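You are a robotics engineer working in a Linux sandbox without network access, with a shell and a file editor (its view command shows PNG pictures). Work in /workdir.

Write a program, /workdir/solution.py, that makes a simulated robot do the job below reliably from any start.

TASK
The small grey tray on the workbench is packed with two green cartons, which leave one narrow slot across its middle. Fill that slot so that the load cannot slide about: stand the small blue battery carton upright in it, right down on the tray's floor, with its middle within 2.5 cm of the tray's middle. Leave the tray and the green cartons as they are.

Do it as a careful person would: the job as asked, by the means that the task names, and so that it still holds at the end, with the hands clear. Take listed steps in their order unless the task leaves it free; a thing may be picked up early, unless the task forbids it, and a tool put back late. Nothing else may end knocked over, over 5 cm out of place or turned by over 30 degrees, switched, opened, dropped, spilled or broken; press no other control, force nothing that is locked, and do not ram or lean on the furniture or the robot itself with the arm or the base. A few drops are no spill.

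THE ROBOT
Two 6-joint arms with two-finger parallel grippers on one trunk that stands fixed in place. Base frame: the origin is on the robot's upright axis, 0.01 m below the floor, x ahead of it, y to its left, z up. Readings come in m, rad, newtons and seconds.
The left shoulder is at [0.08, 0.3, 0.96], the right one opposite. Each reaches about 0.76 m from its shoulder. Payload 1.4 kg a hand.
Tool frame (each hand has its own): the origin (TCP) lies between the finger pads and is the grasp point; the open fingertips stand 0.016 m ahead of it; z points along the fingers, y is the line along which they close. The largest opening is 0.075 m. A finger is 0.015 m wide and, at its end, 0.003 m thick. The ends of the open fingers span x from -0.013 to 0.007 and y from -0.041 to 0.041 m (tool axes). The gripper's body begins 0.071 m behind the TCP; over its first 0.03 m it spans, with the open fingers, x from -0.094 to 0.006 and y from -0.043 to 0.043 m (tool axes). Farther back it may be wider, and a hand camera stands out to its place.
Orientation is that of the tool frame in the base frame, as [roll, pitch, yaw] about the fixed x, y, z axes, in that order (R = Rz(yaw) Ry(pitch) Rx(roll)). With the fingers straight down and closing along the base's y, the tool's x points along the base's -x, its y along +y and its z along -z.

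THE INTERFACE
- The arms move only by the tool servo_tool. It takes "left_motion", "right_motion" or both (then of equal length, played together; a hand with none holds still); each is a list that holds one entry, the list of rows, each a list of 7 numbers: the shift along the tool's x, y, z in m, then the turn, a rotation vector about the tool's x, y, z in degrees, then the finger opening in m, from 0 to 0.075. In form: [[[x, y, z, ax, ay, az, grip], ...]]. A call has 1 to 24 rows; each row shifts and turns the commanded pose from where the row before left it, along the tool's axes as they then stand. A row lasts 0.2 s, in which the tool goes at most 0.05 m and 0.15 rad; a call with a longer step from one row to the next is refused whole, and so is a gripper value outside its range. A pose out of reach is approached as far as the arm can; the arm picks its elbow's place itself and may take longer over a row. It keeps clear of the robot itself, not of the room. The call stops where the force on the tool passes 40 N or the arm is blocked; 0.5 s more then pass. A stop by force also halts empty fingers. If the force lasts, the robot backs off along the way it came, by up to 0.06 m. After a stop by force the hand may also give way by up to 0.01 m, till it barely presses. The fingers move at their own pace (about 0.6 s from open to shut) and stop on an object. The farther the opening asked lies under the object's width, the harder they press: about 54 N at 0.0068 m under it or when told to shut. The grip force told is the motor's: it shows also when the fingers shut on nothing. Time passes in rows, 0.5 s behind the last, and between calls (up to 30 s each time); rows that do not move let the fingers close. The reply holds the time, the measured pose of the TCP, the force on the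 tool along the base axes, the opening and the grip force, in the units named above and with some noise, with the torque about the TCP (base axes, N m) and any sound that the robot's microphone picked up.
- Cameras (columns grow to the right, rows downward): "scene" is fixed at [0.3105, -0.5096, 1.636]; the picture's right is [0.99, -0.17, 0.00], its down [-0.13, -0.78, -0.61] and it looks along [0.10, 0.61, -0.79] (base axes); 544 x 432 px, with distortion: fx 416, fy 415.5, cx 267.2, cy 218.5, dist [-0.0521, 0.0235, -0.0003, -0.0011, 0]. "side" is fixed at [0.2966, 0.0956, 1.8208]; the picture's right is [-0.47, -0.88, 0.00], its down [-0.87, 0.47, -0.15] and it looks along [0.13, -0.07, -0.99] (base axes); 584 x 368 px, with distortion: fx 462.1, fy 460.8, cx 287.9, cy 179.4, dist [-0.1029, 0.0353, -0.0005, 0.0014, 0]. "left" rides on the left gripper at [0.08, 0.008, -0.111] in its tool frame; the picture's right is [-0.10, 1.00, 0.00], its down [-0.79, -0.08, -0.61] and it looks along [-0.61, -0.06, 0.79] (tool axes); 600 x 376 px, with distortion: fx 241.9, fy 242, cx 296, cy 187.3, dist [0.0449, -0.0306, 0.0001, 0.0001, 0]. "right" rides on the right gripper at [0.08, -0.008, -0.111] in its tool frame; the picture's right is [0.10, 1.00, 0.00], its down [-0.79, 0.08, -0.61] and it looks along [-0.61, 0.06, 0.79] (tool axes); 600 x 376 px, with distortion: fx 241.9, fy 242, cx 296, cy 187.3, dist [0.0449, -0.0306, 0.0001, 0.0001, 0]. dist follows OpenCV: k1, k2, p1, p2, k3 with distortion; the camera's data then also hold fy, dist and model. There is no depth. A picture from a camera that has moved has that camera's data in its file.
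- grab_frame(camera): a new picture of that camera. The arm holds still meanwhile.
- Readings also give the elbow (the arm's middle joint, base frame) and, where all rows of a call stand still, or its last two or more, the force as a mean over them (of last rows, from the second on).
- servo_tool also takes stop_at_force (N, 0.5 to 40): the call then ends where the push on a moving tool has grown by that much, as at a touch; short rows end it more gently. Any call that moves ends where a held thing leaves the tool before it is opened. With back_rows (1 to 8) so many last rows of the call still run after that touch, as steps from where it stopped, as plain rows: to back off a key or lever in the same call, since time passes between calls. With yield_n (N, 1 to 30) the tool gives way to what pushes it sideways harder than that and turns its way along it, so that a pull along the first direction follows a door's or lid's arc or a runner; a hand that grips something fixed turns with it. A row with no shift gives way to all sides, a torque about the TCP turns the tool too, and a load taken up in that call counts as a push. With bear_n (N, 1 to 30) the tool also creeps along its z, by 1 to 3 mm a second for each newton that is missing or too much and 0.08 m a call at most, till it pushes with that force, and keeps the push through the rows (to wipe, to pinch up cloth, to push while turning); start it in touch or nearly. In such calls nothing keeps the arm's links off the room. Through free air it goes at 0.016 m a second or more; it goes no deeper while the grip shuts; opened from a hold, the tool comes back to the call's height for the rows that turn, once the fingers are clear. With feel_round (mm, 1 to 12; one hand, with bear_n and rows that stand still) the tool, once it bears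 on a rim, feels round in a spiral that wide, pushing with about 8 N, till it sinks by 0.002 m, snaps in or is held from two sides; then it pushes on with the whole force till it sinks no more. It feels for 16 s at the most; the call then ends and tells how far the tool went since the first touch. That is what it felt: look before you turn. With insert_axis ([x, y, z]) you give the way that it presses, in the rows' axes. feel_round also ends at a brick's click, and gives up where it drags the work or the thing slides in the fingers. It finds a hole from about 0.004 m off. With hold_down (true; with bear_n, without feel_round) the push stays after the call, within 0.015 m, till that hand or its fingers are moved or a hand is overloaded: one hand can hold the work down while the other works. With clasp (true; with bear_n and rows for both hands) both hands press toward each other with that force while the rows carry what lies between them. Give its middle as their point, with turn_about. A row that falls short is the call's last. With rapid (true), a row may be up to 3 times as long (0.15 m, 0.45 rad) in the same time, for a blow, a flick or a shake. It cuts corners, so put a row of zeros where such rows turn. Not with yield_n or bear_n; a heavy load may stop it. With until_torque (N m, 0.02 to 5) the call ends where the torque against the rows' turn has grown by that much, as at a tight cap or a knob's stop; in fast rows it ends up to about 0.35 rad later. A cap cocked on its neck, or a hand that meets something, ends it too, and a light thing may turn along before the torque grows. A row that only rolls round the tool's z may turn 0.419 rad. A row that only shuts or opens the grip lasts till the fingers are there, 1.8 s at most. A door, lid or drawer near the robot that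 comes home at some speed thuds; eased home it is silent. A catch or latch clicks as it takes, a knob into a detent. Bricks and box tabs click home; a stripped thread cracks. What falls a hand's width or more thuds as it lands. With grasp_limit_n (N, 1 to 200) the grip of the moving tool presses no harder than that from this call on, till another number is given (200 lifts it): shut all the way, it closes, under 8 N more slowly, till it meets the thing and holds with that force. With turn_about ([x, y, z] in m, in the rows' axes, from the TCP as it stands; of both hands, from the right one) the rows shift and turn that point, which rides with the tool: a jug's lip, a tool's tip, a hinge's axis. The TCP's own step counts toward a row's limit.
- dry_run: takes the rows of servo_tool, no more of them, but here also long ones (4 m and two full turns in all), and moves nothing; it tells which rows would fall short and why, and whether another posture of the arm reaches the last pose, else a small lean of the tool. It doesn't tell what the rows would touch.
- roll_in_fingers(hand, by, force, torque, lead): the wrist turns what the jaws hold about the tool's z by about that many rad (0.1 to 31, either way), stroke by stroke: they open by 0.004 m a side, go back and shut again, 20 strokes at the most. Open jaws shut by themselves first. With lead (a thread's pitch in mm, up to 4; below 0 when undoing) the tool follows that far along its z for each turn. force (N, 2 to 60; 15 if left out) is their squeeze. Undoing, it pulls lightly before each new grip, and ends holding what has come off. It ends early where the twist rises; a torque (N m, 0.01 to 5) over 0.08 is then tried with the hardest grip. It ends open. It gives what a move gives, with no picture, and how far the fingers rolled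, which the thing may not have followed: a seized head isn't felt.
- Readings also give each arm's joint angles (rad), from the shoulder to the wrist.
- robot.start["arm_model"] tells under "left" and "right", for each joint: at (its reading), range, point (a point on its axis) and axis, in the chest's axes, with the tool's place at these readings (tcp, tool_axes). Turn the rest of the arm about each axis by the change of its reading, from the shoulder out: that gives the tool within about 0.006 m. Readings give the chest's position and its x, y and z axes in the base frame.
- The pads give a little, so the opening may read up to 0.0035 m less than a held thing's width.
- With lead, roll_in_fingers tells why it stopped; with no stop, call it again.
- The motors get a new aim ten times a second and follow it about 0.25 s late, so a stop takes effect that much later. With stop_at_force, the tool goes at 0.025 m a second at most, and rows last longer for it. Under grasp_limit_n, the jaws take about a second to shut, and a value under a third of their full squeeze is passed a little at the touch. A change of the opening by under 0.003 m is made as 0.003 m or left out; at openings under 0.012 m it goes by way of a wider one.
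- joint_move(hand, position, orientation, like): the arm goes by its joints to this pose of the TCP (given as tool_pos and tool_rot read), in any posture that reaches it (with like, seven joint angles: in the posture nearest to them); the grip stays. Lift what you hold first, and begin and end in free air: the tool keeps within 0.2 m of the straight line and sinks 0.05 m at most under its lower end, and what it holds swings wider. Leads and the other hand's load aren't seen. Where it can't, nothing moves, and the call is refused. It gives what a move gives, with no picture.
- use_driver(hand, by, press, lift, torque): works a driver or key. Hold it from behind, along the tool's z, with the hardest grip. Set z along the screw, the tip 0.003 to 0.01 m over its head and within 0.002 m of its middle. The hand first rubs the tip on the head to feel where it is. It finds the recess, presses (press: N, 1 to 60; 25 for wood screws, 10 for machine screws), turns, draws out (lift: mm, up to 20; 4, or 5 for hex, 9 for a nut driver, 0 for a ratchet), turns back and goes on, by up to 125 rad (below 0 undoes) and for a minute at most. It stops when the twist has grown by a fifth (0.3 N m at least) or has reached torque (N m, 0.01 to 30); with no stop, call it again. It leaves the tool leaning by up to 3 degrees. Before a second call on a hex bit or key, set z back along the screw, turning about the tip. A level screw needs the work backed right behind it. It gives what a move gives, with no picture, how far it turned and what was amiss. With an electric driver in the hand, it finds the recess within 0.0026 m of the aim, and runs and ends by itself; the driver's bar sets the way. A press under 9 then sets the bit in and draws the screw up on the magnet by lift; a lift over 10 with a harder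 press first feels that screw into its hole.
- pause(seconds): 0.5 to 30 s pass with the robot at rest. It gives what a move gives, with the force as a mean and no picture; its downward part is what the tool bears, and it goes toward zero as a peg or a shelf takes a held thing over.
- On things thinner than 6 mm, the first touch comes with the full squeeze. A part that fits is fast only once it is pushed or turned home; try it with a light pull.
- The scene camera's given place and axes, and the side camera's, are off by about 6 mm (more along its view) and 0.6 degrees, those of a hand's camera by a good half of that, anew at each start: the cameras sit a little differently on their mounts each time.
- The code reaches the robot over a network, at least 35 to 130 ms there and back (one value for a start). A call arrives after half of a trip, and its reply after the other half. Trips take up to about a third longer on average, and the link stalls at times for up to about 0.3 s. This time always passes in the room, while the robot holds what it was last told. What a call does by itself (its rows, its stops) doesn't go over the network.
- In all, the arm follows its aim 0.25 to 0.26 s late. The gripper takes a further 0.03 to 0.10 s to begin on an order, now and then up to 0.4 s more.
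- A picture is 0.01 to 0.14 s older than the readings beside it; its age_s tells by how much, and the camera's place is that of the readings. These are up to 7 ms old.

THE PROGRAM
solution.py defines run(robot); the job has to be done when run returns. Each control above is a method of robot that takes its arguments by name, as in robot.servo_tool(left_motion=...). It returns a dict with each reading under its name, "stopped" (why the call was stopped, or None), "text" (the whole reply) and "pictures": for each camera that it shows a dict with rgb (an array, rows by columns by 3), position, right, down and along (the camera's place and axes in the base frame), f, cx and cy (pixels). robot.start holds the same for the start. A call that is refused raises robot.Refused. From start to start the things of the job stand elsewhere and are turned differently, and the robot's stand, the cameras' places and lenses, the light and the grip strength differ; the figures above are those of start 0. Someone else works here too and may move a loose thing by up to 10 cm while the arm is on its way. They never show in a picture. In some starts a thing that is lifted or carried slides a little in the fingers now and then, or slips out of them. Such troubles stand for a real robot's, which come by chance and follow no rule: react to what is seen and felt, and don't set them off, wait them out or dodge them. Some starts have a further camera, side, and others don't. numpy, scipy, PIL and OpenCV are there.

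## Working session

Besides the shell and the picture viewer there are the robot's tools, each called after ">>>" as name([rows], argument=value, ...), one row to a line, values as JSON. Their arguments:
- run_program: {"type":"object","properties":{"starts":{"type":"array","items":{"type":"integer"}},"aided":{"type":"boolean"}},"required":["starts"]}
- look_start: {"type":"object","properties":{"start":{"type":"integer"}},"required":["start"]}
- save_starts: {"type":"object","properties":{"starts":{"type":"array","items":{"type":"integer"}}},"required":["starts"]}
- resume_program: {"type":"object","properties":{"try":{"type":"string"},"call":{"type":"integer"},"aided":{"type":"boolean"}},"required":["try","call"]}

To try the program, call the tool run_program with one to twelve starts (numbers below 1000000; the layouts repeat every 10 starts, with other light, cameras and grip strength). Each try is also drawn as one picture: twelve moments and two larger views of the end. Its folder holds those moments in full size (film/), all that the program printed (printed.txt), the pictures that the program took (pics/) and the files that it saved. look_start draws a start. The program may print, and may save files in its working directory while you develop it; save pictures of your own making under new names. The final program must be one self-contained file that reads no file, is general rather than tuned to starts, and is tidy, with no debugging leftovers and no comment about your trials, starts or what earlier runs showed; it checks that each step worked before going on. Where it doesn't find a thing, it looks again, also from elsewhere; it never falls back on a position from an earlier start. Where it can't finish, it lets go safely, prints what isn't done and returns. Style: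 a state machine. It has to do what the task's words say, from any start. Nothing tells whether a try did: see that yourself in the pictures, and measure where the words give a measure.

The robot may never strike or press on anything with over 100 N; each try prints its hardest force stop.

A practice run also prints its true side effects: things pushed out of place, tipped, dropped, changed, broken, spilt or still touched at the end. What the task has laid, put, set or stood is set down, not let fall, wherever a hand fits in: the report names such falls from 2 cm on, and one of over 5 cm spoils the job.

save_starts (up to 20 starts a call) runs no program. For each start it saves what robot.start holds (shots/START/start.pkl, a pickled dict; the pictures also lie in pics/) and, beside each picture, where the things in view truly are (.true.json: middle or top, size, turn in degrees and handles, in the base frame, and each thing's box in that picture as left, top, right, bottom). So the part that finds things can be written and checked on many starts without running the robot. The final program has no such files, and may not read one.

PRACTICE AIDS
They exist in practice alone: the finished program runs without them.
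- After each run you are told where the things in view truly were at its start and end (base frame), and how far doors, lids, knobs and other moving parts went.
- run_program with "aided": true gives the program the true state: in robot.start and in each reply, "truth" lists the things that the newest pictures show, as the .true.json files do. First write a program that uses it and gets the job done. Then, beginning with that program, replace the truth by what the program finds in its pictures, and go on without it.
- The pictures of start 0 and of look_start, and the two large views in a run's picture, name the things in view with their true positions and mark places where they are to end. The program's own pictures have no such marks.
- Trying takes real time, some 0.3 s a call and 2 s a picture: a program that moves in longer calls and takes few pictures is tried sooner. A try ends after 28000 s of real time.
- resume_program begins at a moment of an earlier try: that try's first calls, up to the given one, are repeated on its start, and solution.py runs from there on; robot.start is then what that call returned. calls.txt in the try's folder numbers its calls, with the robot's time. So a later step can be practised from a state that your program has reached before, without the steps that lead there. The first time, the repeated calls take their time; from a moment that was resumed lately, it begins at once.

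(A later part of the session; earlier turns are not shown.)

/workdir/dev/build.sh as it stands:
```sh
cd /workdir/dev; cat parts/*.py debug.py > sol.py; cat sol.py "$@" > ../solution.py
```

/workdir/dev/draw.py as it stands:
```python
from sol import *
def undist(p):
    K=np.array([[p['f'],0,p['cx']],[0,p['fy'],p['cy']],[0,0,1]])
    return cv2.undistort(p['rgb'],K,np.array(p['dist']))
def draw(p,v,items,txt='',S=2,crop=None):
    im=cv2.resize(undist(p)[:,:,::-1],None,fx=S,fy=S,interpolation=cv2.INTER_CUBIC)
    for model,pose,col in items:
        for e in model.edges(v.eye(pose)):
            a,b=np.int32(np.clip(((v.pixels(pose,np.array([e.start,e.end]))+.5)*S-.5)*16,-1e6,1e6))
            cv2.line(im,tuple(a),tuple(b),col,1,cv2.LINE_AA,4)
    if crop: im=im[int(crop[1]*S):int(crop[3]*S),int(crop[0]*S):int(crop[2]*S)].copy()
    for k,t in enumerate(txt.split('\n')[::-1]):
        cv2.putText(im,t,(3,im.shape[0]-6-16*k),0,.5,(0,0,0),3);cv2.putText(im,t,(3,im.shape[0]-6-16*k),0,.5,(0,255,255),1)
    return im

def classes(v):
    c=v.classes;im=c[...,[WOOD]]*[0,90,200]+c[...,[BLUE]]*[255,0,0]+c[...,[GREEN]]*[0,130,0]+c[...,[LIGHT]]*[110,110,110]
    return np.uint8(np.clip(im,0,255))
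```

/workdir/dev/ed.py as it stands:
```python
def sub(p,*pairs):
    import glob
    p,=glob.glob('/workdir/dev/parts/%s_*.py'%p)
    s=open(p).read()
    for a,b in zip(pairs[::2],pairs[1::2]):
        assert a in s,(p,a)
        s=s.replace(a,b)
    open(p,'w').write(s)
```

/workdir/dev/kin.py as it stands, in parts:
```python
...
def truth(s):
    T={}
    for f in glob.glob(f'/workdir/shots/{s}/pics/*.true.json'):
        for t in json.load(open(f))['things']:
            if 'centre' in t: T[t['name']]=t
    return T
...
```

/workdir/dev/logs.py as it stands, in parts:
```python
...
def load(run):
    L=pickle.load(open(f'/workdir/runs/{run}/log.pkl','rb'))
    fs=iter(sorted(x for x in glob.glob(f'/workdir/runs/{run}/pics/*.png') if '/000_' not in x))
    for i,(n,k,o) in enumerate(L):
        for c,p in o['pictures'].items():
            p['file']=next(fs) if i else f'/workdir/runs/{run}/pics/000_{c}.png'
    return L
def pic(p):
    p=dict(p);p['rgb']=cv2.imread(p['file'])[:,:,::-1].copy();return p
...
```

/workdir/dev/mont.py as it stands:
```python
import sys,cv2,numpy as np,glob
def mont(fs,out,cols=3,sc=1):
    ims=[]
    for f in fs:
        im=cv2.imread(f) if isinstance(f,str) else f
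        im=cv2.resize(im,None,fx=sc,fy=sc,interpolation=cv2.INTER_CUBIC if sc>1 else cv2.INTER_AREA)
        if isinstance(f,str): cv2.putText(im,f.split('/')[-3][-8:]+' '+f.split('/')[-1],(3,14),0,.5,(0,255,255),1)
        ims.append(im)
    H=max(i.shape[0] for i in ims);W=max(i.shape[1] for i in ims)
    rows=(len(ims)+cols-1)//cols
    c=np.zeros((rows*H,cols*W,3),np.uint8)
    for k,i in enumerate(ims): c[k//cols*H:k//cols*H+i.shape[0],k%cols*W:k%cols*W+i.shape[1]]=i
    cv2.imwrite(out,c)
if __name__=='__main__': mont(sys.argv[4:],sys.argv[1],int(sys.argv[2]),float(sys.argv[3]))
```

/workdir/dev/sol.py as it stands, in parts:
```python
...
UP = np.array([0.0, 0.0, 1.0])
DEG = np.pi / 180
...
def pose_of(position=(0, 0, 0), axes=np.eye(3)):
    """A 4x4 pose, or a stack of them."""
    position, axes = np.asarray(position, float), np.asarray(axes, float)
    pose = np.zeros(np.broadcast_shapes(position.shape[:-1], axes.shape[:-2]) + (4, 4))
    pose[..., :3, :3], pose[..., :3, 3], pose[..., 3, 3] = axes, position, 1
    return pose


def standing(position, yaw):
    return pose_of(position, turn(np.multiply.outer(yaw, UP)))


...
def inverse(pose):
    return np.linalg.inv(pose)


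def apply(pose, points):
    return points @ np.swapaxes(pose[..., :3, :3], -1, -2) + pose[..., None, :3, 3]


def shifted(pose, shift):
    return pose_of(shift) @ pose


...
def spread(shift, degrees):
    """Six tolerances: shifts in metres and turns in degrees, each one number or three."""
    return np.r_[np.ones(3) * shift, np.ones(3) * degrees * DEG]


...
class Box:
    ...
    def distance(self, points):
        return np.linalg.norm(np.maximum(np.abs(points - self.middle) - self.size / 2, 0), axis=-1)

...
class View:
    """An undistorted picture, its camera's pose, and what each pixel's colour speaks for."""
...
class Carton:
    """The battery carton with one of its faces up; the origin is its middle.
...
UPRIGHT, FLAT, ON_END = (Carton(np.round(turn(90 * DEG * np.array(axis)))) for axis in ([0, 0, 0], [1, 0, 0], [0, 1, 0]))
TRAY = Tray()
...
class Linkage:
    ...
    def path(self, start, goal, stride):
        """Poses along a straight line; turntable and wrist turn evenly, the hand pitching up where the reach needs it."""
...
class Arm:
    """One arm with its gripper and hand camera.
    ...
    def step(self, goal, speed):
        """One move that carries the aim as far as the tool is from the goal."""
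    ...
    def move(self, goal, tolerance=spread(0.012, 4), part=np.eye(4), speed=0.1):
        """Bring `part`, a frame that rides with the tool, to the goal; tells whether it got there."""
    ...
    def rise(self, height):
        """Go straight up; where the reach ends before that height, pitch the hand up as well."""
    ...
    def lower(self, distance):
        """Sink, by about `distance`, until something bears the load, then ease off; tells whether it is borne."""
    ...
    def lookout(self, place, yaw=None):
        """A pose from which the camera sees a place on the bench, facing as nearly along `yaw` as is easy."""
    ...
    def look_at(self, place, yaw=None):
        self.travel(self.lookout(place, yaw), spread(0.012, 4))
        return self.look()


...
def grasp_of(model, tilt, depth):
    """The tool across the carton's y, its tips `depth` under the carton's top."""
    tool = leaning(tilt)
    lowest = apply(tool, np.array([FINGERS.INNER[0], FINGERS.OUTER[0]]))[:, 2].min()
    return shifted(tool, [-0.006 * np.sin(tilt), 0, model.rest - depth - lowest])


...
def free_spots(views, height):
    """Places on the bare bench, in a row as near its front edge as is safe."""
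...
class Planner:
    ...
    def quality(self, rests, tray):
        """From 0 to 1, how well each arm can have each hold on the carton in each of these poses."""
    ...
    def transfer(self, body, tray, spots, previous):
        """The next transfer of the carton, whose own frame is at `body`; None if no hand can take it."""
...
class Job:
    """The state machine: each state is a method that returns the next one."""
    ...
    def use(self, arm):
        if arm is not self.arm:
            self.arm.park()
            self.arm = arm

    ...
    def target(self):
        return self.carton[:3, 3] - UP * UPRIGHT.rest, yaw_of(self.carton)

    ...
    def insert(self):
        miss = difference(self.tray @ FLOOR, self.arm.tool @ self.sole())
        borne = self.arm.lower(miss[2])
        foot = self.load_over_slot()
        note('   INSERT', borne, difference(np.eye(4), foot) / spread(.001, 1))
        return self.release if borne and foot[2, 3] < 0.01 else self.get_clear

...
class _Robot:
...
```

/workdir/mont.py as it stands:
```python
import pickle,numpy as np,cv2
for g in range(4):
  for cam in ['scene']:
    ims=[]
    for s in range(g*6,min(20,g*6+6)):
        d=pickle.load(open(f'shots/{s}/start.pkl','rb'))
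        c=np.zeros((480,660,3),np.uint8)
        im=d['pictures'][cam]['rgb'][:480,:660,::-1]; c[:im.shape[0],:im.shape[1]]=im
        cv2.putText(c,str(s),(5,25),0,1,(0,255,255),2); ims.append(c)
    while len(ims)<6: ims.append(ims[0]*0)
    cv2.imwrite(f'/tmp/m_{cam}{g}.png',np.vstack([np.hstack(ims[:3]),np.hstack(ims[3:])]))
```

View /workdir/runs/016_start69/film.png

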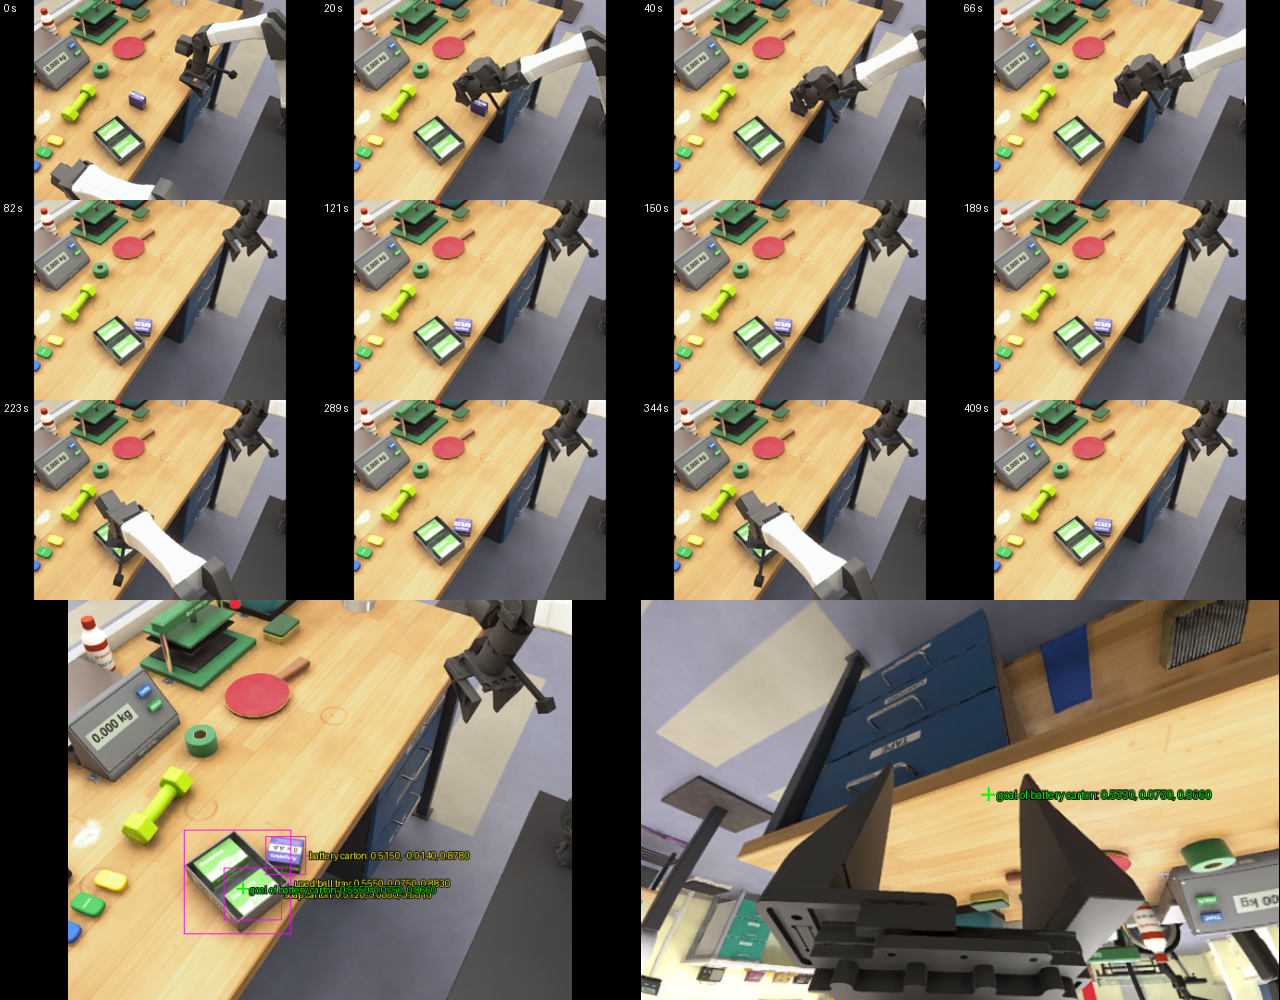

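```bash
cd /workdir/dev; cat t_rec.py; cat > t_slip.py <<'E'
import pickle,glob,numpy as np
for f in sorted(glob.glob('/workdir/runs/*/log.pkl')):
    L=pickle.load(open(f,'rb')); t0=None; out=[]
    for i,(n,k,o) in enumerate(L):
        if n!='servo_tool': continue
        h='left' if 'left_motion' in k else 'right'
        g=k[h+'_motion'][0][-1][6]; p=np.array(o[h+'_tool_pos'])
        if g<0.02 and t0 is None and o[h+'_width']>0.02: t0=o['time']; p0=p; way=0; q=p
        elif t0 is not None:
            way+=np.linalg.norm(p-q); q=p
            if g>0.02: out.append('ok%.0fs'%(o['time']-t0)); t0=None
            elif o[h+'_width']<0.02 or 'left the tool' in (o['stopped'] or ''):
                out.append('SLIP t%.1f way%.0f up%.0f'%(o['time']-t0,way*1000,(p-p0)[2]*1000)); t0=None
    if any('SLIP' in x for x in out): print(f.split('/')[3],out)
E
python3 t_slip.py
```

```text
import os;os.environ['OMP_NUM_THREADS']='1';os.environ['OPENBLAS_NUM_THREADS']='1'
from logs import *
import sol,time,sys,re
from draw import draw
from mont import mont
cv2.setNumThreads(1)
class R: pass
def views(run):
    L=load(run);mount={}
    for i,(n,k,o) in enumerate(L[1:],1):
        for h,p in o['pictures'].items():
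            if h not in('left','right'): continue
            last=[x[2] for x in L[:i] if h+'_tool_pos' in x[2]][-1]
            tool=toolof(last,h);w=last[h+'_width']
            if h not in mount:
                v=View(pic(p));t,m=fit_edges(v,FINGERS,tool,tool,spread(0.004,0.3),(20,12,6,3,2));mount[h]=inverse(t)@v.pose;continue
            yield i,h,p,tool,w,(lambda:View(pic(p),tool@mount[h]).without(tool,Arm.PALM.corners,*[np.vstack(FINGERS.finger(s,w)) for s in(-1,1)]))
def one(run):
    s=int(run.split('start')[1]);T=kin.truth(s);t=T['used ball tray'];out=[]
    tt=standing(np.array(t['centre'])-[0,0,.02],(t['yaw']+90)*DEG)
    for i,h,p,tool,w,V in views(run):
        if w<.05 or tool[2,3]<tt[2,3]+.097: continue
        r=R();r.start=pickle.load(open(f'../shots/{s}/start.pkl','rb'));j=Job(r);j.tray=tt
        fw=np.cross(tool[:3,1],UP);v=V()
        place=tool[:3,3]+fw*(.11 if w>.07 else .04);place[2]=tt[2,3]
        sol._NOTES.clear();t0=time.time();ok=j.find_carton(v,place);t0=time.time()-t0
        txt=f'{run} {i} {t0:.1f}s '+' | '.join(re.sub(r'\[\S+ \S+ \S+\] up','',x[11:],1) for x in sol._NOTES if 'carton' in x)
        if ok:
            vv=v.past_tray(j.tray,j.carton[:3,3]);alt={}
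            for sh in(UPRIGHT,ON_END):
                se=follow(vv,sh,j.carton,spread(.003,2))
                for m in CARTONS:
                    if np.allclose(m.box.size,sh.box.size):
                        key='up' if m.upright else 'down' if sh is UPRIGHT else 'end'
                        alt[key]=max(alt.get(key,(0,0)),(round(m.print_match(vv,se.pose),2),round(se.score,2)))
            txt+=' '+' '.join('%s %.2f/%.2f'%(k,*alt[k]) for k in('up','down','end'))
        out.append(txt)
    return out
if __name__=='__main__':
    from multiprocessing import Pool
    runs=sorted(x.split('/')[-1] for a in sys.argv[1:] for x in glob.glob(f'../runs/{a}*'))
    for o in Pool(3).imap(one,runs): print('\n'.join(o))Traceback (most recent call last):
  File "/workdir/dev/t_slip.py", line 4, in <module>
    for i,(n,k,o) in enumerate(L):
          ^^^^^^^
ValueError: not enough values to unpack (expected 3, got 2)
```

```bash
cd /workdir/dev; cut -c1-150 ../runs/016_start67/notes.txt | awk '$1>=22 && $1<=75' | grep -v -e "skew" -e "seated" -e lower | head -90;  cut -c1-150 ../runs/016_start59/notes.txt | awk '$1>=28 && $1<=84' | grep -v -e "skew" -e "seated" | head -100
```

```text
 22 FAULT 0.83
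 25 DROPPED [0.551 0.218 1.014]
 25 == let_go
 25 == seek_carton
 27 tray 0.71 [-3.5 -0.9 -2.6 1.8 2.3 0.4]
 27 carton 0.29 [587.2 229.3 904.2] up [-0.082 -0.162 -0.983] yaw 107.31
 27 carton 0.06 [539.6 197.9 1007.5] up [-0.126 0.064 0.990] yaw -55.20
 27 carton 0.32 [537.4 232.8 919.8] up [0.994 -0.084 0.069] yaw 107.98
 27 carton 0.86 [562.2 229.3 913.2] up [0.003 -0.844 0.536] yaw 116.06
 27 == plan
 27 plan left 22.00 11.00 [55.0 60.0 30.0] value 0.006 end 992 [0.490 0.360 0.883] [0.000 -1.000 0.000] 10
 27 == inspect
 29 tray 0.71 [9.0 0.9 -0.1 3.4 -4.6 -0.9]
 29 carton 0.38 [555.5 228.1 914.7] up [-0.042 -0.981 -0.188] yaw 116.25
 29 carton 0.79 [551.6 226.5 907.2] up [-0.021 -0.861 0.509] yaw 24.68
 29 carton 0.38 [558.0 229.9 913.2] up [-0.049 -0.980 -0.191] yaw 117.26
 29 carton 0.91 [539.0 218.6 915.9] up [-0.027 -0.928 0.372] yaw 115.73
 29 == plan
 29 plan left 30.00 11.00 [60.0 55.0 30.0] value 0.026 end 938 [0.490 0.360 0.878] [0.000 -1.000 0.000] 9
 29 == inspect
 32 tray 0.80 [22.0 -22.0 -6.4 -7.0 -7.6 0.7]
 32 carton 0.14 [551.5 241.3 913.8] up [-0.077 -0.940 0.333] yaw 111.38
 32 carton 0.78 [555.0 240.5 912.0] up [-0.015 -0.859 0.511] yaw -66.29
 32 carton 0.16 [558.8 231.3 908.7] up [-0.044 -0.936 0.349] yaw 110.48
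 32 carton 0.71 [558.5 233.1 909.0] up [0.008 -0.849 0.529] yaw 114.98
 32 == plan
 32 plan left 26.00 18.00 [55.0 60.0 30.0] value 0.011 end 908 [0.490 0.360 0.879] [0.000 -1.000 0.000] 9
 32 == inspect
 35 tray 0.76 [-16.5 -12.4 11.5 -6.3 6.2 0.8]
 35 carton 0.33 [550.9 227.3 920.0] up [-0.004 -0.978 -0.210] yaw 115.56
 35 carton 0.92 [554.0 229.1 908.0] up [-0.011 -0.878 0.479] yaw 26.45
 35 == plan
 35 plan left 26.00 11.00 [55.0 60.0 30.0] value 0.009 end 884 [0.490 0.360 0.878] [0.000 -1.000 0.000] 9
 35 == approach
 37 follow 0.29 [18.0 3.8 8.2 -0.4 7.5 -0.8]
 37 == inspect
 39 tray 0.72 [1.3 -1.9 -0.1 -3.0 1.0 0.2]
 39 carton 0.38 [564.0 230.0 922.1] up [-0.002 -0.997 -0.082] yaw 116.88
 39 carton 0.89 [556.4 226.5 916.3] up [-0.008 -0.878 0.479] yaw 27.45
 39 == plan
 39 plan left 26.00 18.00 [55.0 60.0 30.0] value 0.010 end 992 [0.490 0.360 0.883] [0.000 -1.000 0.000] 10
 39 == approach
 41 follow 0.38 [21.3 10.7 9.3 1.0 5.4 1.1]
 41 == inspect
 44 tray 0.75 [1.3 2.3 1.4 3.5 -2.1 -0.8]
 44 carton 0.38 [551.9 227.8 918.6] up [0.055 -0.978 0.200] yaw 118.15
 44 carton 0.81 [548.4 226.2 911.0] up [-0.031 -0.899 0.438] yaw 26.69
 44 carton 0.36 [545.2 223.6 912.8] up [0.031 -0.053 0.998] yaw 115.48
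 44 carton 0.88 [537.2 218.8 918.8] up [-0.027 -0.939 0.344] yaw 116.92
 44 == plan
 44 plan left 30.00 18.00 [60.0 55.0 30.0] value 0.048 end 938 [0.490 0.360 0.879] [0.000 -1.000 0.000] 9
 44 == inspect
 47 tray 0.77 [19.5 -21.7 -7.0 -6.4 -6.9 0.6]
 47 carton 0.17 [558.0 233.7 907.2] up [0.453 -0.891 0.011] yaw 18.13
 47 carton 0.46 [559.8 235.6 909.3] up [-0.042 -0.879 0.476] yaw -68.32
 47 carton 0.16 [546.0 239.1 908.3] up [0.191 -0.968 0.161] yaw -4.06
 47 carton 0.71 [559.6 233.8 908.1] up [-0.001 -0.850 0.526] yaw 115.46
 47 == plan
 47 plan left 26.00 11.00 [55.0 60.0 30.0] value 0.006 end 908 [0.490 0.360 0.878] [0.000 -1.000 0.000] 9
 47 == inspect
 50 tray 0.66 [-14.0 -7.7 7.8 -0.3 3.9 1.2]
 50 carton 0.36 [560.8 229.0 929.8] up [-0.014 -0.995 0.102] yaw 117.06
 50 carton 0.82 [561.0 229.2 920.3] up [0.025 -0.854 0.519] yaw 27.98
 50 carton 0.37 [561.4 229.5 929.4] up [-0.013 -0.995 0.099] yaw 117.15
 50 carton 0.81 [557.1 228.0 922.1] up [-0.008 -0.870 0.494] yaw 119.66
 50 == plan
 50 plan left 22.00 18.00 [55.0 60.0 30.0] value 0.015 end 992 [0.490 0.360 0.885] [0.000 -1.000 0.000] 10
 50 == approach
 52 follow 0.71 [1.3 7.4 -0.3 2.1 -2.0 0.8]
 52 == grasp
 55 follow 0.34 [-2.7 1.3 -0.9 -0.5 -1.3 0.1]
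 55 grasp miss [-0.8 1.1 -0.8 0.2 -0.3 0.2]
 56 == lift
 59 in hand 0.38 [-1.5 0.5 -1.2 -1.1 -5.7 1.0]
 59 == set_down
 71 == release
 74 == seek_carton
 30 DROPPED [0.575 0.020 1.001]
 30 == let_go
 30 == seek_carton
 32 tray 0.26 [12.6 7.5 -6.2 -0.3 -0.8 0.2]
 32 carton 0.21 [673.0 122.0 868.6] up [0.094 -0.070 0.993] yaw 137.39
 32 carton 0.32 [559.2 32.0 929.1] up [-0.036 -0.110 0.993] yaw 49.25
 32 carton 0.45 [602.9 66.7 906.0] up [-0.110 -0.069 0.991] yaw 58.99
 32 carton 0.46 [593.7 59.2 910.1] up [-0.126 -0.085 0.988] yaw 56.65
 32 == plan
 32 plan right 62.00 18.00 [60.0 30.0 55.0] value 0.183 end 0 [0.549 0.074 0.891] [-0.000 -0.000 1.000] 8
 32 == inspect
 34 tray 0.53 [7.7 -6.4 -5.7 -1.5 -0.2 -0.4]
 34 carton 0.17 [572.4 41.1 915.2] up [-0.989 -0.103 -0.103] yaw 46.53
 34 carton 0.14 [588.7 57.4 907.5] up [0.105 0.081 0.991] yaw 56.35
 34 carton 0.27 [601.4 96.5 890.5] up [-0.009 -0.003 1.000] yaw 33.84
 34 carton 0.24 [613.8 117.2 891.5] up [-0.044 -0.996 -0.074] yaw 57.89
 34 == seek_carton
 36 tray 0.27 [12.3 5.9 -7.1 -0.7 -1.0 0.2]
 36 carton 0.23 [677.2 110.1 860.0] up [-0.993 -0.066 0.100] yaw 142.52
 36 carton 0.60 [584.2 49.1 913.3] up [-0.125 -0.093 0.988] yaw 55.57
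 36 carton 0.43 [631.2 79.4 892.4] up [0.052 0.068 0.996] yaw 58.57
 36 carton 0.30 [636.9 85.0 892.8] up [-0.267 -0.957 -0.117] yaw 33.47
 36 == plan
 36 plan right 58.00 18.00 [60.0 30.0 55.0] value 0.300 end 0 [0.549 0.074 0.891] [-0.000 -0.000 1.000] 8
 36 == inspect
 38 tray 0.54 [8.1 -5.8 -5.2 -1.3 -0.1 -0.5]
 38 carton 0.63 [568.0 34.0 921.9] up [-0.141 -0.101 0.985] yaw 49.40
 38 carton 0.43 [569.3 36.8 920.5] up [-0.133 -0.094 0.987] yaw 48.89
 38 carton 0.43 [581.8 61.4 908.7] up [-0.068 -0.002 0.998] yaw 43.22
 38 carton 0.29 [613.7 113.4 893.7] up [-0.040 -0.997 -0.071] yaw 58.19
 38 == plan
 38 plan right 58.00 18.00 [60.0 30.0 55.0] value 0.538 end 0 [0.549 0.074 0.891] [-0.000 -0.000 1.000] 8
 38 == approach
 41 follow 0.54 [-0.8 -0.7 2.5 -0.4 0.2 0.7]
 41 == grasp
 45 STUCK the hand does not get to the carton
 45 == get_clear
 46 == seek_carton
 48 tray 0.27 [13.8 6.4 -8.7 -1.1 -1.1 -0.6]
 48 carton 0.23 [576.4 43.7 915.1] up [0.989 -0.094 0.111] yaw 54.72
 48 carton 0.64 [567.3 37.6 921.6] up [-0.147 -0.106 0.983] yaw 50.76
 48 carton 0.47 [632.1 81.0 891.8] up [0.048 0.063 0.997] yaw 58.48
 48 carton 0.44 [624.8 75.1 895.5] up [0.066 0.120 0.991] yaw 57.01
 48 == plan
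 48 plan right 58.00 18.00 [60.0 30.0 55.0] value 0.325 end 0 [0.549 0.074 0.893] [-0.000 -0.000 1.000] 10
 48 == inspect
 50 tray 0.50 [9.9 -3.9 -9.0 -0.7 -0.5 0.2]
 50 carton 0.62 [566.3 34.3 921.5] up [-0.140 -0.100 0.985] yaw 49.80
 50 carton 0.25 [567.1 34.4 921.3] up [-0.154 -0.114 0.981] yaw 50.32
 50 carton 0.19 [624.4 98.6 889.7] up [0.007 -0.995 0.102] yaw 48.38
 50 carton 0.18 [609.7 93.6 885.7] up [0.680 0.046 -0.732] yaw 63.88
 50 == plan
 50 plan right 58.00 18.00 [60.0 30.0 55.0] value 0.341 end 0 [0.549 0.074 0.893] [-0.000 -0.000 1.000] 10
 50 == approach
 53 follow 0.52 [0.8 -1.1 3.9 0.3 0.3 1.1]
 53 == grasp
 58 follow 0.52 [-1.4 -1.6 -0.9 -0.2 -0.1 0.2]
 58 grasp miss [2.2 1.8 0.7 0.3 -0.2 -0.7]
 59 == lift
 61 in hand 0.71 [-0.1 -0.6 1.0 -0.6 -0.2 0.3]
 61 == carry
 63 tray 0.78 [11.8 -9.6 -8.5 -2.3 0.0 -0.2]
 64 == align
 65 edges 0.84 [-2.6 2.3 1.5 0.1 -2.0 0.6]
 65    ALIGN [0.6 -1.8 54.0 0.2 1.6 -0.6] gap 23.06 room -0.17
 67 edges 0.88 [0.3 -0.1 0.2 0.0 0.4 -0.1]
 67    ALIGN [2.4 -2.1 46.7 0.3 1.8 -0.2] gap 15.72 room -0.24
 69 edges 0.89 [0.1 -0.4 -0.6 -0.1 0.2 0.0]
 69    ALIGN [3.2 -1.9 43.9 0.2 1.5 -0.1] gap 12.99 room 0.10
 71 edges 0.99 [2.6 -0.1 -0.2 0.0 0.9 -0.1]
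 71    ALIGN [-1.1 0.5 39.8 0.8 1.0 0.1] gap 9.03 room 1.47
 73 edges 0.96 [0.3 0.2 0.1 -0.0 0.1 -0.0]
 73    ALIGN [-0.9 0.2 35.2 0.7 1.0 0.3] gap 4.48 room 1.62
 75 edges 0.93 [0.3 0.1 0.7 0.0 -0.1 0.0]
 75    ALIGN [-1.6 1.1 23.6 1.1 2.1 0.2] gap -7.78 room 0.77
 75 == insert
 76 lower 23.59 1.80
 77 lower 11.39 0.50
 78 lower 4.89 3.90
 79 lower 1.79 6.50
 81 edges 0.56 [-0.6 -1.2 -1.4 1.5 1.8 2.6]
 81 tray 0.00 [-57.5 26.5 21.4 -0.1 0.6 -3.2]
 81 STUCK the tray is not in sight
 81 == get_clear
 82 == carry
```

```bash
cd /workdir/dev; sed -i "s/L=pickle.load(open(f,'rb')); t0=None; out=\[\]/L=pickle.load(open(f,'rb')); t0=None; out=[]\n    if len(L[1])!=3: continue/" t_slip.py; python3 t_slip.py; cat logs.py t_plan.py; grep -h -A3 "== insert" ../runs/01[3-6]*/notes.txt | head -0; grep -B3 "STUCK the tray" ../runs/01[2-6]_*/notes.txt | grep -v 015_start59 | cut -c1-140
```

```text
008_start21 ['SLIP t2.7 way56 up56']
009_start30 ['SLIP t2.9 way53 up53', 'ok23s']
009_start32 ['SLIP t3.5 way60 up60', 'SLIP t3.2 way60 up60', 'SLIP t2.7 way59 up59', 'ok22s']
009_start35 ['SLIP t7.1 way244 up73', 'ok16s']
012_start35 ['SLIP t2.2 way47 up47', 'SLIP t2.4 way46 up46', 'ok31s']
012_start39 ['SLIP t4.4 way71 up70', 'SLIP t2.4 way41 up41', 'ok20s']
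013_start45 ['SLIP t1.9 way56 up56', 'ok21s']
013_start49 ['SLIP t3.7 way69 up69', 'ok31s']
014_start55 ['SLIP t2.4 way54 up54', 'ok10s', 'ok17s', 'ok21s', 'ok23s']
015_start50 ['SLIP t2.5 way67 up67', 'ok10s', 'ok18s']
016_start61 ['ok9s', 'SLIP t1.8 way43 up43', 'ok2s', 'ok23s', 'SLIP t15.6 way96 up59', 'SLIP t10.8 way240 up69', 'ok21s', 'SLIP t3.2 way81 up81', 'ok5s', 'SLIP t2.5 way64 up64', 'ok3s', 'ok23s', 'ok24s']
016_start69 ['SLIP t1.5 way47 up47', 'SLIP t7.5 way147 up83']
from sol import *
import pickle,glob
import kin
def load(run):
    L=pickle.load(open(f'/workdir/runs/{run}/log.pkl','rb'))
    fs=iter(sorted(x for x in glob.glob(f'/workdir/runs/{run}/pics/*.png') if '/000_' not in x))
    for i,(n,k,o) in enumerate(L):
        for c,p in o['pictures'].items():
            p['file']=next(fs) if i else f'/workdir/runs/{run}/pics/000_{c}.png'
    return L
def pic(p):
    p=dict(p);p['rgb']=cv2.imread(p['file'])[:,:,::-1].copy();return p
def toolof(o,h): return pose_of(o[h+'_tool_pos'],Rotation.from_euler('xyz',o[h+'_tool_rot']).as_matrix())
def track(L,h):
    aim=toolof(L[0][2],h)
    for i,(n,k,o) in enumerate(L):
        if h+'_motion' in k:
            for r in k[h+'_motion'][0]: aim=nudged(aim,np.array(r[:6])*spread(1,1))
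            if o['stopped']: aim=toolof(o,h)
            yield i,aim,toolof(o,h),o,len(k[h+'_motion'][0])
f=lambda a,w='%5.1f':' '.join(w%x for x in a)

if __name__=='__main__':
    import sys
    from mont import mont
    ims=[]
    for a in sys.argv[3:]:
        run,idx=a.split(':');L=load(run)
        ims+=[p['file'] for i in idx.split(',') for p in L[int(i)][2]['pictures'].values()]
    mont(ims,'/tmp/a.png',int(sys.argv[1]),float(sys.argv[2]))
from sol import *
import sol,pickle,time
from kin import truth
from logs import load,pic
class R: pass
for s in range(30,40):
    r=R();r.start=pickle.load(open(f'../shots/{s}/start.pkl','rb'));T=truth(s)
    L=load(f'009_start{s}')
    vs=[View(pic(p)) for n,k,o in L[1:12] for c,p in o['pictures'].items() if c=='scene'][:1]
    t0=time.time();j=Job(r);t=T['used ball tray'];b=T['battery carton'];t1=time.time()-t0
    tt=standing(np.array(t['centre'])-[0,0,.02],(t['yaw']+90)*DEG);bb=standing(b['centre'],b['yaw']*DEG)
    sp=free_spots(vs,tt[2,3])
    t0=time.time();tr=j.planner.transfer(bb,tt,sp,None)
    print(s,sol._NOTES[0],'%.2f %.2f'%(t1,time.time()-t0),tr.refuge[:3,3].round(2),'side' in r.start['pictures']);sol._NOTES.clear()
    if s in(30,35,39):
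        g=np.random.default_rng(s)
        for k in range(6):
            m=CARTONS[g.integers(24)];body=standing(np.r_[bb[:2,3]+g.uniform(-.03,.03,2),tt[2,3]+m.rest],g.uniform(-3,3))@m.body
            print('   up',body[2,:3].round(),body[:2,3].round(2))
            for n in range(7):
                tr=j.planner.transfer(body,tt,sp,None)
                if tr is None: print('      NONE');break
                print('     ',sol._NOTES.pop(),'tool yaw %.0f -> %.0f'%tuple(yaw_of(x@pose_of(axes=np.array([[0,1,0],[1,0,0],[0,0,-1]])))/DEG-90 for x in(body@inverse(tr.model.body)@tr.grasp,tr.end@tr.grasp)))
                body=tr.end@tr.model.body
                if tr.into_slot: break
--
--
--
../runs/016_start59/notes.txt- 79 lower 1.79 6.50
../runs/016_start59/notes.txt- 81 edges 0.56 [-0.6 -1.2 -1.4 1.5 1.8 2.6]
../runs/016_start59/notes.txt- 81 tray 0.00 [-57.5 26.5 21.4 -0.1 0.6 -3.2]
../runs/016_start59/notes.txt: 81 STUCK the tray is not in sight
```

```bash
cd /workdir/dev; nproc; cat > t_cov.py <<'E'
import os;os.environ['OMP_NUM_THREADS']='1';os.environ['OPENBLAS_NUM_THREADS']='1'
from sol import *
import sol,pickle,time,sys
from kin import truth
from logs import load,pic
class R: pass
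def one(s):
    r=R();r.start=pickle.load(open(f'../shots/{s}/start.pkl','rb'));T=truth(s)
    L=load(f'009_start{s}')
    vs=[View(pic(p)) for n,k,o in L[1:12] for c,p in o['pictures'].items() if c=='scene'][:1]
    j=Job(r);t=T['used ball tray'];b=T['battery carton']
    tt=standing(np.array(t['centre'])-[0,0,.02],(t['yaw']+90)*DEG);bb=standing(b['centre'],b['yaw']*DEG)
    sp=free_spots(vs,tt[2,3]);g=np.random.default_rng(s);out=[]
    for k in range(24):
        m=[UPRIGHT,FLAT,FLAT,FLAT,Carton(FLAT.body[:3,:3].T),ON_END][k%6]
        yaw=(20+g.normal()*30)*DEG
        a=np.arctan2(*(bb-tt)[1::-1,3])+g.normal()*.35;d=np.array([np.cos(a),np.sin(a),0])
        c=m.box.corners;pts=np.vstack([np.linspace(c[i],c[j_],12) for i,j_ in Box.EDGES])
        for q in np.arange(.05,.2,.001):
            P=standing(tt[:3,3]+d*q+UP*m.rest,yaw)
            if TRAY.box.distance(apply(inverse(tt)@P,pts)).min()>0.0005: break
        gap=g.choice([0,0,.005,.015]);P=shifted(P,d*gap)
        sol._NOTES.clear();t0=time.time();tr=j.planner.transfer(P@m.body,tt,sp,None);t0=time.time()-t0
        q=j.planner.quality((P@m.body)[None],tt)[0]*((P@m.body)[2,:3]@j.planner.tops.T>.6)*j.planner.liking
        out.append((s,k,m.rest,yaw/DEG,gap,q.max(),tr is not None,t0,sol._NOTES[-1][:75] if tr else ''))
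    return out
if __name__=='__main__':
    from multiprocessing import Pool
    A=sum(Pool(3).map(one,range(30,40)),[])
    q=np.array([a[5]*a[6] for a in A]);print(len(A),'none',(q==0).sum(),'<.05',(q<.05).sum(),'<.15',(q<.15).sum(),'<.3',(q<.3).sum(),'time',np.mean([a[7] for a in A]))
    for a in A:
        if a[5]*a[6]<.1: print('%d %d rest %.3f yaw %.0f gap %.3f q %.2f %s'%a[:7],a[8])
E
python3 t_cov.py
```

```text
2
240 none 24 <.05 34 <.15 40 <.3 55 time 0.9812131275733312
30 14 rest 0.015 yaw 16 gap 0.005 q 0.02 True   0 plan left 42.00 11.00 [55.0 60.0 30.0] value 0.000 end 611 [0.520 0.000
30 22 rest 0.015 yaw 6 gap 0.000 q 0.00 False 
31 13 rest 0.015 yaw 24 gap 0.000 q 0.09 False 
31 14 rest 0.015 yaw 21 gap 0.005 q 0.08 False 
32 10 rest 0.015 yaw 9 gap 0.000 q 0.05 True   0 plan right 50.00 18.00 [55.0 60.0 30.0] value 0.001 end 236 [0.480 -0.2
32 15 rest 0.015 yaw 32 gap 0.000 q 0.01 True   0 plan left 46.00 11.00 [55.0 60.0 30.0] value 0.000 end 737 [0.480 0.240
32 22 rest 0.015 yaw 16 gap 0.000 q 0.00 True   0 plan left 46.00 11.00 [55.0 60.0 30.0] value 0.000 end 736 [0.480 0.240
35 1 rest 0.015 yaw 42 gap 0.015 q 0.05 True   0 plan left 42.00 18.00 [55.0 60.0 30.0] value 0.001 end 611 [0.530 0.360
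35 13 rest 0.015 yaw 39 gap 0.015 q 0.02 True   0 plan left 46.00 11.00 [55.0 60.0 30.0] value 0.000 end 503 [0.510 -0.12
35 14 rest 0.015 yaw -7 gap 0.005 q 0.05 True   0 plan left 42.00 18.00 [60.0 55.0 30.0] value 0.003 end 581 [0.530 0.360
35 15 rest 0.015 yaw 77 gap 0.000 q 0.00 False 
37 1 rest 0.015 yaw 40 gap 0.000 q 0.45 False 
37 2 rest 0.015 yaw 36 gap 0.000 q 0.80 False 
37 3 rest 0.015 yaw 38 gap 0.000 q 0.37 False 
37 4 rest 0.015 yaw -25 gap 0.015 q 0.76 False 
37 5 rest 0.030 yaw 21 gap 0.000 q 1.00 False 
37 7 rest 0.015 yaw 47 gap 0.005 q 0.76 False 
37 8 rest 0.015 yaw 17 gap 0.000 q 0.44 False 
37 9 rest 0.015 yaw 48 gap 0.000 q 0.66 False 
37 11 rest 0.030 yaw -8 gap 0.000 q 0.66 False 
37 13 rest 0.015 yaw -15 gap 0.000 q 0.23 False 
37 14 rest 0.015 yaw 23 gap 0.000 q 0.22 False 
37 15 rest 0.015 yaw -20 gap 0.000 q 0.22 False 
37 17 rest 0.030 yaw 43 gap 0.000 q 0.96 False 
37 19 rest 0.015 yaw 78 gap 0.015 q 0.40 False 
37 20 rest 0.015 yaw 24 gap 0.000 q 0.80 False 
37 21 rest 0.015 yaw 73 gap 0.005 q 0.72 False 
37 23 rest 0.030 yaw -18 gap 0.015 q 0.70 False 
38 3 rest 0.015 yaw 23 gap 0.000 q 0.06 True   0 plan left 46.00 11.00 [55.0 60.0 30.0] value 0.001 end 503 [0.510 -0.12
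38 9 rest 0.015 yaw 7 gap 0.005 q 0.03 True   0 plan left 54.00 11.00 [60.0 55.0 30.0] value 0.001 end 473 [0.510 -0.12
38 13 rest 0.015 yaw 9 gap 0.005 q 0.00 True   0 plan left 46.00 11.00 [55.0 60.0 30.0] value 0.000 end 503 [0.510 -0.12
38 14 rest 0.015 yaw -12 gap 0.005 q 0.00 False 
38 16 rest 0.015 yaw 23 gap 0.005 q 0.01 True   0 plan left 46.00 11.00 [55.0 60.0 30.0] value 0.000 end 512 [0.510 -0.12
39 3 rest 0.015 yaw 2 gap 0.000 q 0.00 False 
39 13 rest 0.015 yaw -2 gap 0.000 q 0.04 True   0 plan right 54.00 18.00 [55.0 60.0 30.0] value 0.005 end 256 [0.520 -0.2
39 15 rest 0.015 yaw 21 gap 0.000 q 0.00 False 
```

```bash
cd /workdir/dev; cat > /tmp/e.py <<'E'
import sys; sys.path.insert(0,'/workdir/dev')
from ed import sub
sub(3, '''    def lower(self, distance):
        """Sink, by about `distance`, until something bears the load, then ease off; tells whether it is borne."""''',
'''    def lower(self, distance, ease_off=True):
        """Sink, by about `distance`, until the hand or its load bears on something; tells whether it does."""''',
"""                self.step(shifted(self.tool, UP * sum(shortfalls[-2:])), 0.04)
""", """                if ease_off:
                    self.step(shifted(self.tool, UP * sum(shortfalls[-2:])), 0.04)
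""",
"""    def grip(self, opening):""", '''    def drag(self, top, shift):
        """Set the fingertips on a thing's top and slide it over the bench."""
        self.opening = 0.02
        self.move(self.facing(top, offset=[-0.008, 0, 0.045]), spread(0.005, 4), speed=0.08)
        if self.lower(0.03, ease_off=False):
            self.step(shifted(self.tool, shift), 0.03)
        self.rise(0.06)

    def grip(self, opening):''',
'''    def lookout(self, place, yaw=None):
        """A pose from which the camera sees a place on the bench, facing as nearly along `yaw` as is easy."""''',
'''    def facing(self, place, yaw=None, offset=LOOKOUT):
        """A pose at an offset from a place, facing as nearly along `yaw` as is easy."""''',
"pose_of([-0.11, 0, 0.12])", "pose_of(offset)",
"self.lookout(", "self.facing(",
"""[-0.044, 0, -0.07])
""", """[-0.044, 0, -0.07])
    LOOKOUT = (-0.11, 0, 0.12)
""")
sub(4, '"arm model tilt grasp end refuge into_slot"', '"arm model tilt grasp quality end refuge into_slot"',
'''def free_spots(views, height):
    """Places on the bare bench, in a row as near its front edge as is safe."""''', '''def free_spots(views, tray):
    """Places on the bare bench, in a row as near its front edge as is safe."""''',
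"0.01), height), axis=-1)", "0.01), tray[2, 3]), axis=-1)",
"""[1:-1, 1:-1] >= 8
""", """[1:-1, 1:-1] >= 8
    roomy &= TRAY.box.distance(apply(inverse(tray), grid)) > 0.07
""",
"""        spots = spots[TRAY.box.distance(apply(inverse(tray), spots)) > 0.07]
""", "",
'''spots, previous):
        """The next transfer of the carton, whose own frame is at `body`; None if no hand can take it."""''',
'''spots, previous, loyalty):
        """The next transfer of the carton, whose own frame is at `body`; None if no hand can take it.

        `loyalty` favours the arm and the side of the previous choice.
        """''',
"(1 + 0.3 * self.like_holds", "(1 + loyalty * self.like_holds",
"grasp_of(model, tilt, depth),\n", "grasp_of(model, tilt, depth), picking[2, arm, hold],\n",
"'value %.3f' % choices.max()", "'value %.3f q %.2f' % (choices.max(), picking[2, arm, hold])")
sub(5, """        self.passes = 0

    def run(self):
        state, visits = self.prepare, Counter()
        while state:
            visits[state] += 1
""", """        self.plans = self.passes = 0
        self.visits = Counter()

    def run(self):
        state = self.prepare
        while state:
            self.visits[state] += 1
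""", "if visits[state] >", "if self.visits[state] >",
"""        body, spots = self.carton @ self.model.body, free_spots(self.overviews, self.tray[2, 3])
        self.transfer = self.planner.transfer(body, self.tray, spots, self.transfer)
""", '''        """Choose the next transfer; the more often that is done in a row, the more it keeps to its last choice."""
        body, spots = self.carton @ self.model.body, free_spots(self.overviews, self.tray)
        self.transfer = self.planner.transfer(body, self.tray, spots, self.transfer, 0.1 * 3 ** self.plans)
        self.plans += 1
        cramped = self.transfer is None or self.transfer.quality < 0.2 and self.near_tray(body[:3, 3])
        if cramped and (body - self.tray)[2, 3] < 0.022 and len(spots) and self.visits[self.make_room] < 4:
            return self.make_room
''', "self.arm.lookout(", "self.arm.facing(",
"""    def find_carton(self, view, place):
        \"\"\"Find the carton around a place in a hand camera's view, and which way up it is.\"\"\"
        def near_tray(point):
            return TRAY.box.distance(apply(inverse(self.tray), point[None]))[0] < 0.07

""", """    def near_tray(self, point):
        return TRAY.box.distance(apply(inverse(self.tray), point[None]))[0] < 0.07

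    def find_carton(self, view, place):
        \"\"\"Find the carton around a place in a hand camera's view, and which way up it is.\"\"\"
""", "if near_tray(", "if self.near_tray(", "and near_tray(", "and self.near_tray(", "not near_tray(", "not self.near_tray(",
"""    def approach(self):
""", '''    def make_room(self):
        """Slide a carton that lies where the fingers cannot get round it toward the bare bench."""
        place = self.target()[0]
        self.use(self.arms[int(place[1] < 0)])
        if self.find_carton(self.arm.look_at(place), place):
            top = self.carton[:3, 3] + UP * self.model.rest
            way = min((free_spots(self.overviews, self.tray) - top) * [1, 1, 0], key=np.linalg.norm)
            self.arm.drag(top, way * 0.05 / max(np.linalg.norm(way), 0.05))
        return self.seek_carton

    def approach(self):
        self.plans = 0
''')
E
python3 /tmp/e.py
cat > resume.py <<'E'

_oldinit = _Robot.__init__
def _init(s, r):
    _oldinit(s, r)
    first = _pk.load(open('/workdir/runs/%s/log.pkl' % _FROM, 'rb'))[0][2]
    now = r.pause(seconds=0.5)
    s.start = {**first, **now, 'pictures': first['pictures']}
    ai = Arm.__init__
    def init(self, robot, hand):
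        ai(self, robot, hand); self.home = pose_of(first[hand + '_tool_pos'])
    Arm.__init__ = init
_Robot.__init__ = _init
E
echo "_FROM='016_start69'" > cfg2.py; sh build.sh resume.py cfg2.py; sed -n 48,53p ../runs/016_start69/calls.txt
sed -i "s/009_start/013_start/; s/range(30,40)/range(40,50)/; s/free_spots(vs,tt\[2,3\])/free_spots(vs,tt)/; s/sp,None)/sp,None,0)/; s/for n,k,o in L\[1:12\] for c,p in o\['pictures'\].items() if c=='scene'\]\[:1\]/for n,k,o in L[1:12] for c,p in o['pictures'].items()][:3]/" t_cov.py; python3 t_cov.py
```

```text
48 66.8 s grab_frame
49 70.8 s servo_tool
50 72.3 s servo_tool
51 72.4 s grab_frame
52 76.8 s servo_tool
53 76.8 s grab_frame
240 none 8 <.05 15 <.15 27 <.3 42 time 1.4876691420873007
40 16 rest 0.015 yaw 1 gap 0.000 q 0.07 True   0 plan left 38.00 18.00 [55.0 60.0 30.0] value 0.006 q 0.06 end 1066 [0.4
41 4 rest 0.015 yaw -2 gap 0.000 q 0.08 True   0 plan right 34.00 11.00 [60.0 55.0 30.0] value 0.002 q 0.02 end 290 [0.4
41 8 rest 0.015 yaw 25 gap 0.005 q 0.09 True   0 plan left 42.00 18.00 [55.0 60.0 30.0] value 0.000 q 0.09 end 1157 [0.4
45 3 rest 0.015 yaw -7 gap 0.005 q 0.07 True   0 plan left 38.00 18.00 [60.0 55.0 30.0] value 0.005 q 0.07 end 797 [0.51
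45 7 rest 0.015 yaw 13 gap 0.000 q 0.00 False 
45 9 rest 0.015 yaw -5 gap 0.005 q 0.00 True   0 plan left 38.00 18.00 [60.0 55.0 30.0] value 0.000 q 0.00 end 797 [0.51
45 14 rest 0.015 yaw 10 gap 0.000 q 0.00 True   0 plan left 58.00 11.00 [60.0 55.0 30.0] value 0.000 q 0.00 end 973 [0.52
45 15 rest 0.015 yaw 76 gap 0.000 q 0.00 True   0 plan left 38.00 11.00 [55.0 60.0 30.0] value 0.000 q 0.00 end 815 [0.51
45 20 rest 0.015 yaw -11 gap 0.000 q 0.00 False 
48 2 rest 0.015 yaw -11 gap 0.000 q 0.05 True   0 plan left 54.00 11.00 [60.0 55.0 30.0] value 0.004 q 0.05 end 689 [0.51
48 9 rest 0.015 yaw -0 gap 0.005 q 0.00 True   0 plan left 46.00 11.00 [55.0 60.0 30.0] value 0.000 q 0.00 end 713 [0.51
48 10 rest 0.015 yaw -4 gap 0.005 q 0.01 True   0 plan right 58.00 11.00 [55.0 60.0 30.0] value 0.000 q 0.01 end 147 [0.5
48 15 rest 0.015 yaw 53 gap 0.000 q 0.07 True   0 plan left 42.00 18.00 [55.0 60.0 30.0] value 0.001 q 0.07 end 713 [0.51
48 20 rest 0.015 yaw 1 gap 0.000 q 0.00 False 
49 4 rest 0.015 yaw 15 gap 0.000 q 0.02 True   0 plan right 54.00 18.00 [60.0 55.0 30.0] value 0.001 q 0.02 end 343 [0.5
49 7 rest 0.015 yaw 4 gap 0.000 q 0.00 False 
49 9 rest 0.015 yaw 42 gap 0.000 q 0.00 False 
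49 10 rest 0.015 yaw 66 gap 0.015 q 0.00 False 
49 16 rest 0.015 yaw -3 gap 0.005 q 0.01 True   0 plan right 58.00 11.00 [55.0 60.0 30.0] value 0.000 q 0.01 end 255 [0.5
49 19 rest 0.015 yaw 5 gap 0.000 q 0.00 False 
49 20 rest 0.015 yaw 37 gap 0.005 q 0.00 False 
```

>>> resume_program(try="016_start69", call=50)

```text
start 69: the program ran to its end; ended at 290 s after 174 calls; force stops 0; side effects: none; picture: runs/017_start69/film.png
truly, at the start (base frame, m): battery carton middle [0.595, -0.1, 0.891], turned 1.0 degrees; used ball tray top [0.555, 0.075, 0.866], turned 165.0 degrees; soap carton middle [0.512, 0.086, 0.881], turned -105.0 degrees; used ball tray middle [0.555, 0.075, 0.883], turned 165.0 degrees; soap carton middle [0.598, 0.063, 0.881], turned -105.0 degrees; blue pulse sensor middle [0.746, 0.299, 0.87], turned -78.0 degrees; red pulse sensor middle [0.745, 0.354, 0.87], turned -90.0 degrees; green pulse sensor middle [0.747, 0.244, 0.87], turned -80.0 degrees; yellow pulse sensor middle [0.748, 0.189, 0.87], turned -77.0 degrees; red table tennis bat middle [0.82, -0.412, 0.874], turned -9.0 degrees; cable stirrup handle middle [0.879, 0.277, 0.878], turned -89.0 degrees; orange hand gripper handle middle [0.825, 0.424, 0.874], turned to -0.0 degrees (shut 0.0, open 24.0)
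truly, at the end (base frame, m): battery carton middle [0.559, 0.08, 0.894], turned 77.0 degrees; used ball tray top [0.557, 0.078, 0.866], turned 167.0 degrees; soap carton middle [0.514, 0.087, 0.881], turned -103.0 degrees; used ball tray middle [0.557, 0.078, 0.883], turned 167.0 degrees; red pulse sensor middle [0.745, 0.354, 0.87], turned -90.0 degrees
truly, parts that move: orange hand gripper handle turns from 0 (shut) to 24 (open) degrees: -0 at the start, -0 to -0 on the way, -0 at the end; bench scale hold key slides from 0 (shut) to 3 (open) mm: -0 at the start, -0 to -0 on the way, -0 at the end; bench scale tare key slides from 0 (shut) to 3 (open) mm: -0 at the start, -0 to -0 on the way, -0 at the end
Done: the battery carton stands in the slot.
```

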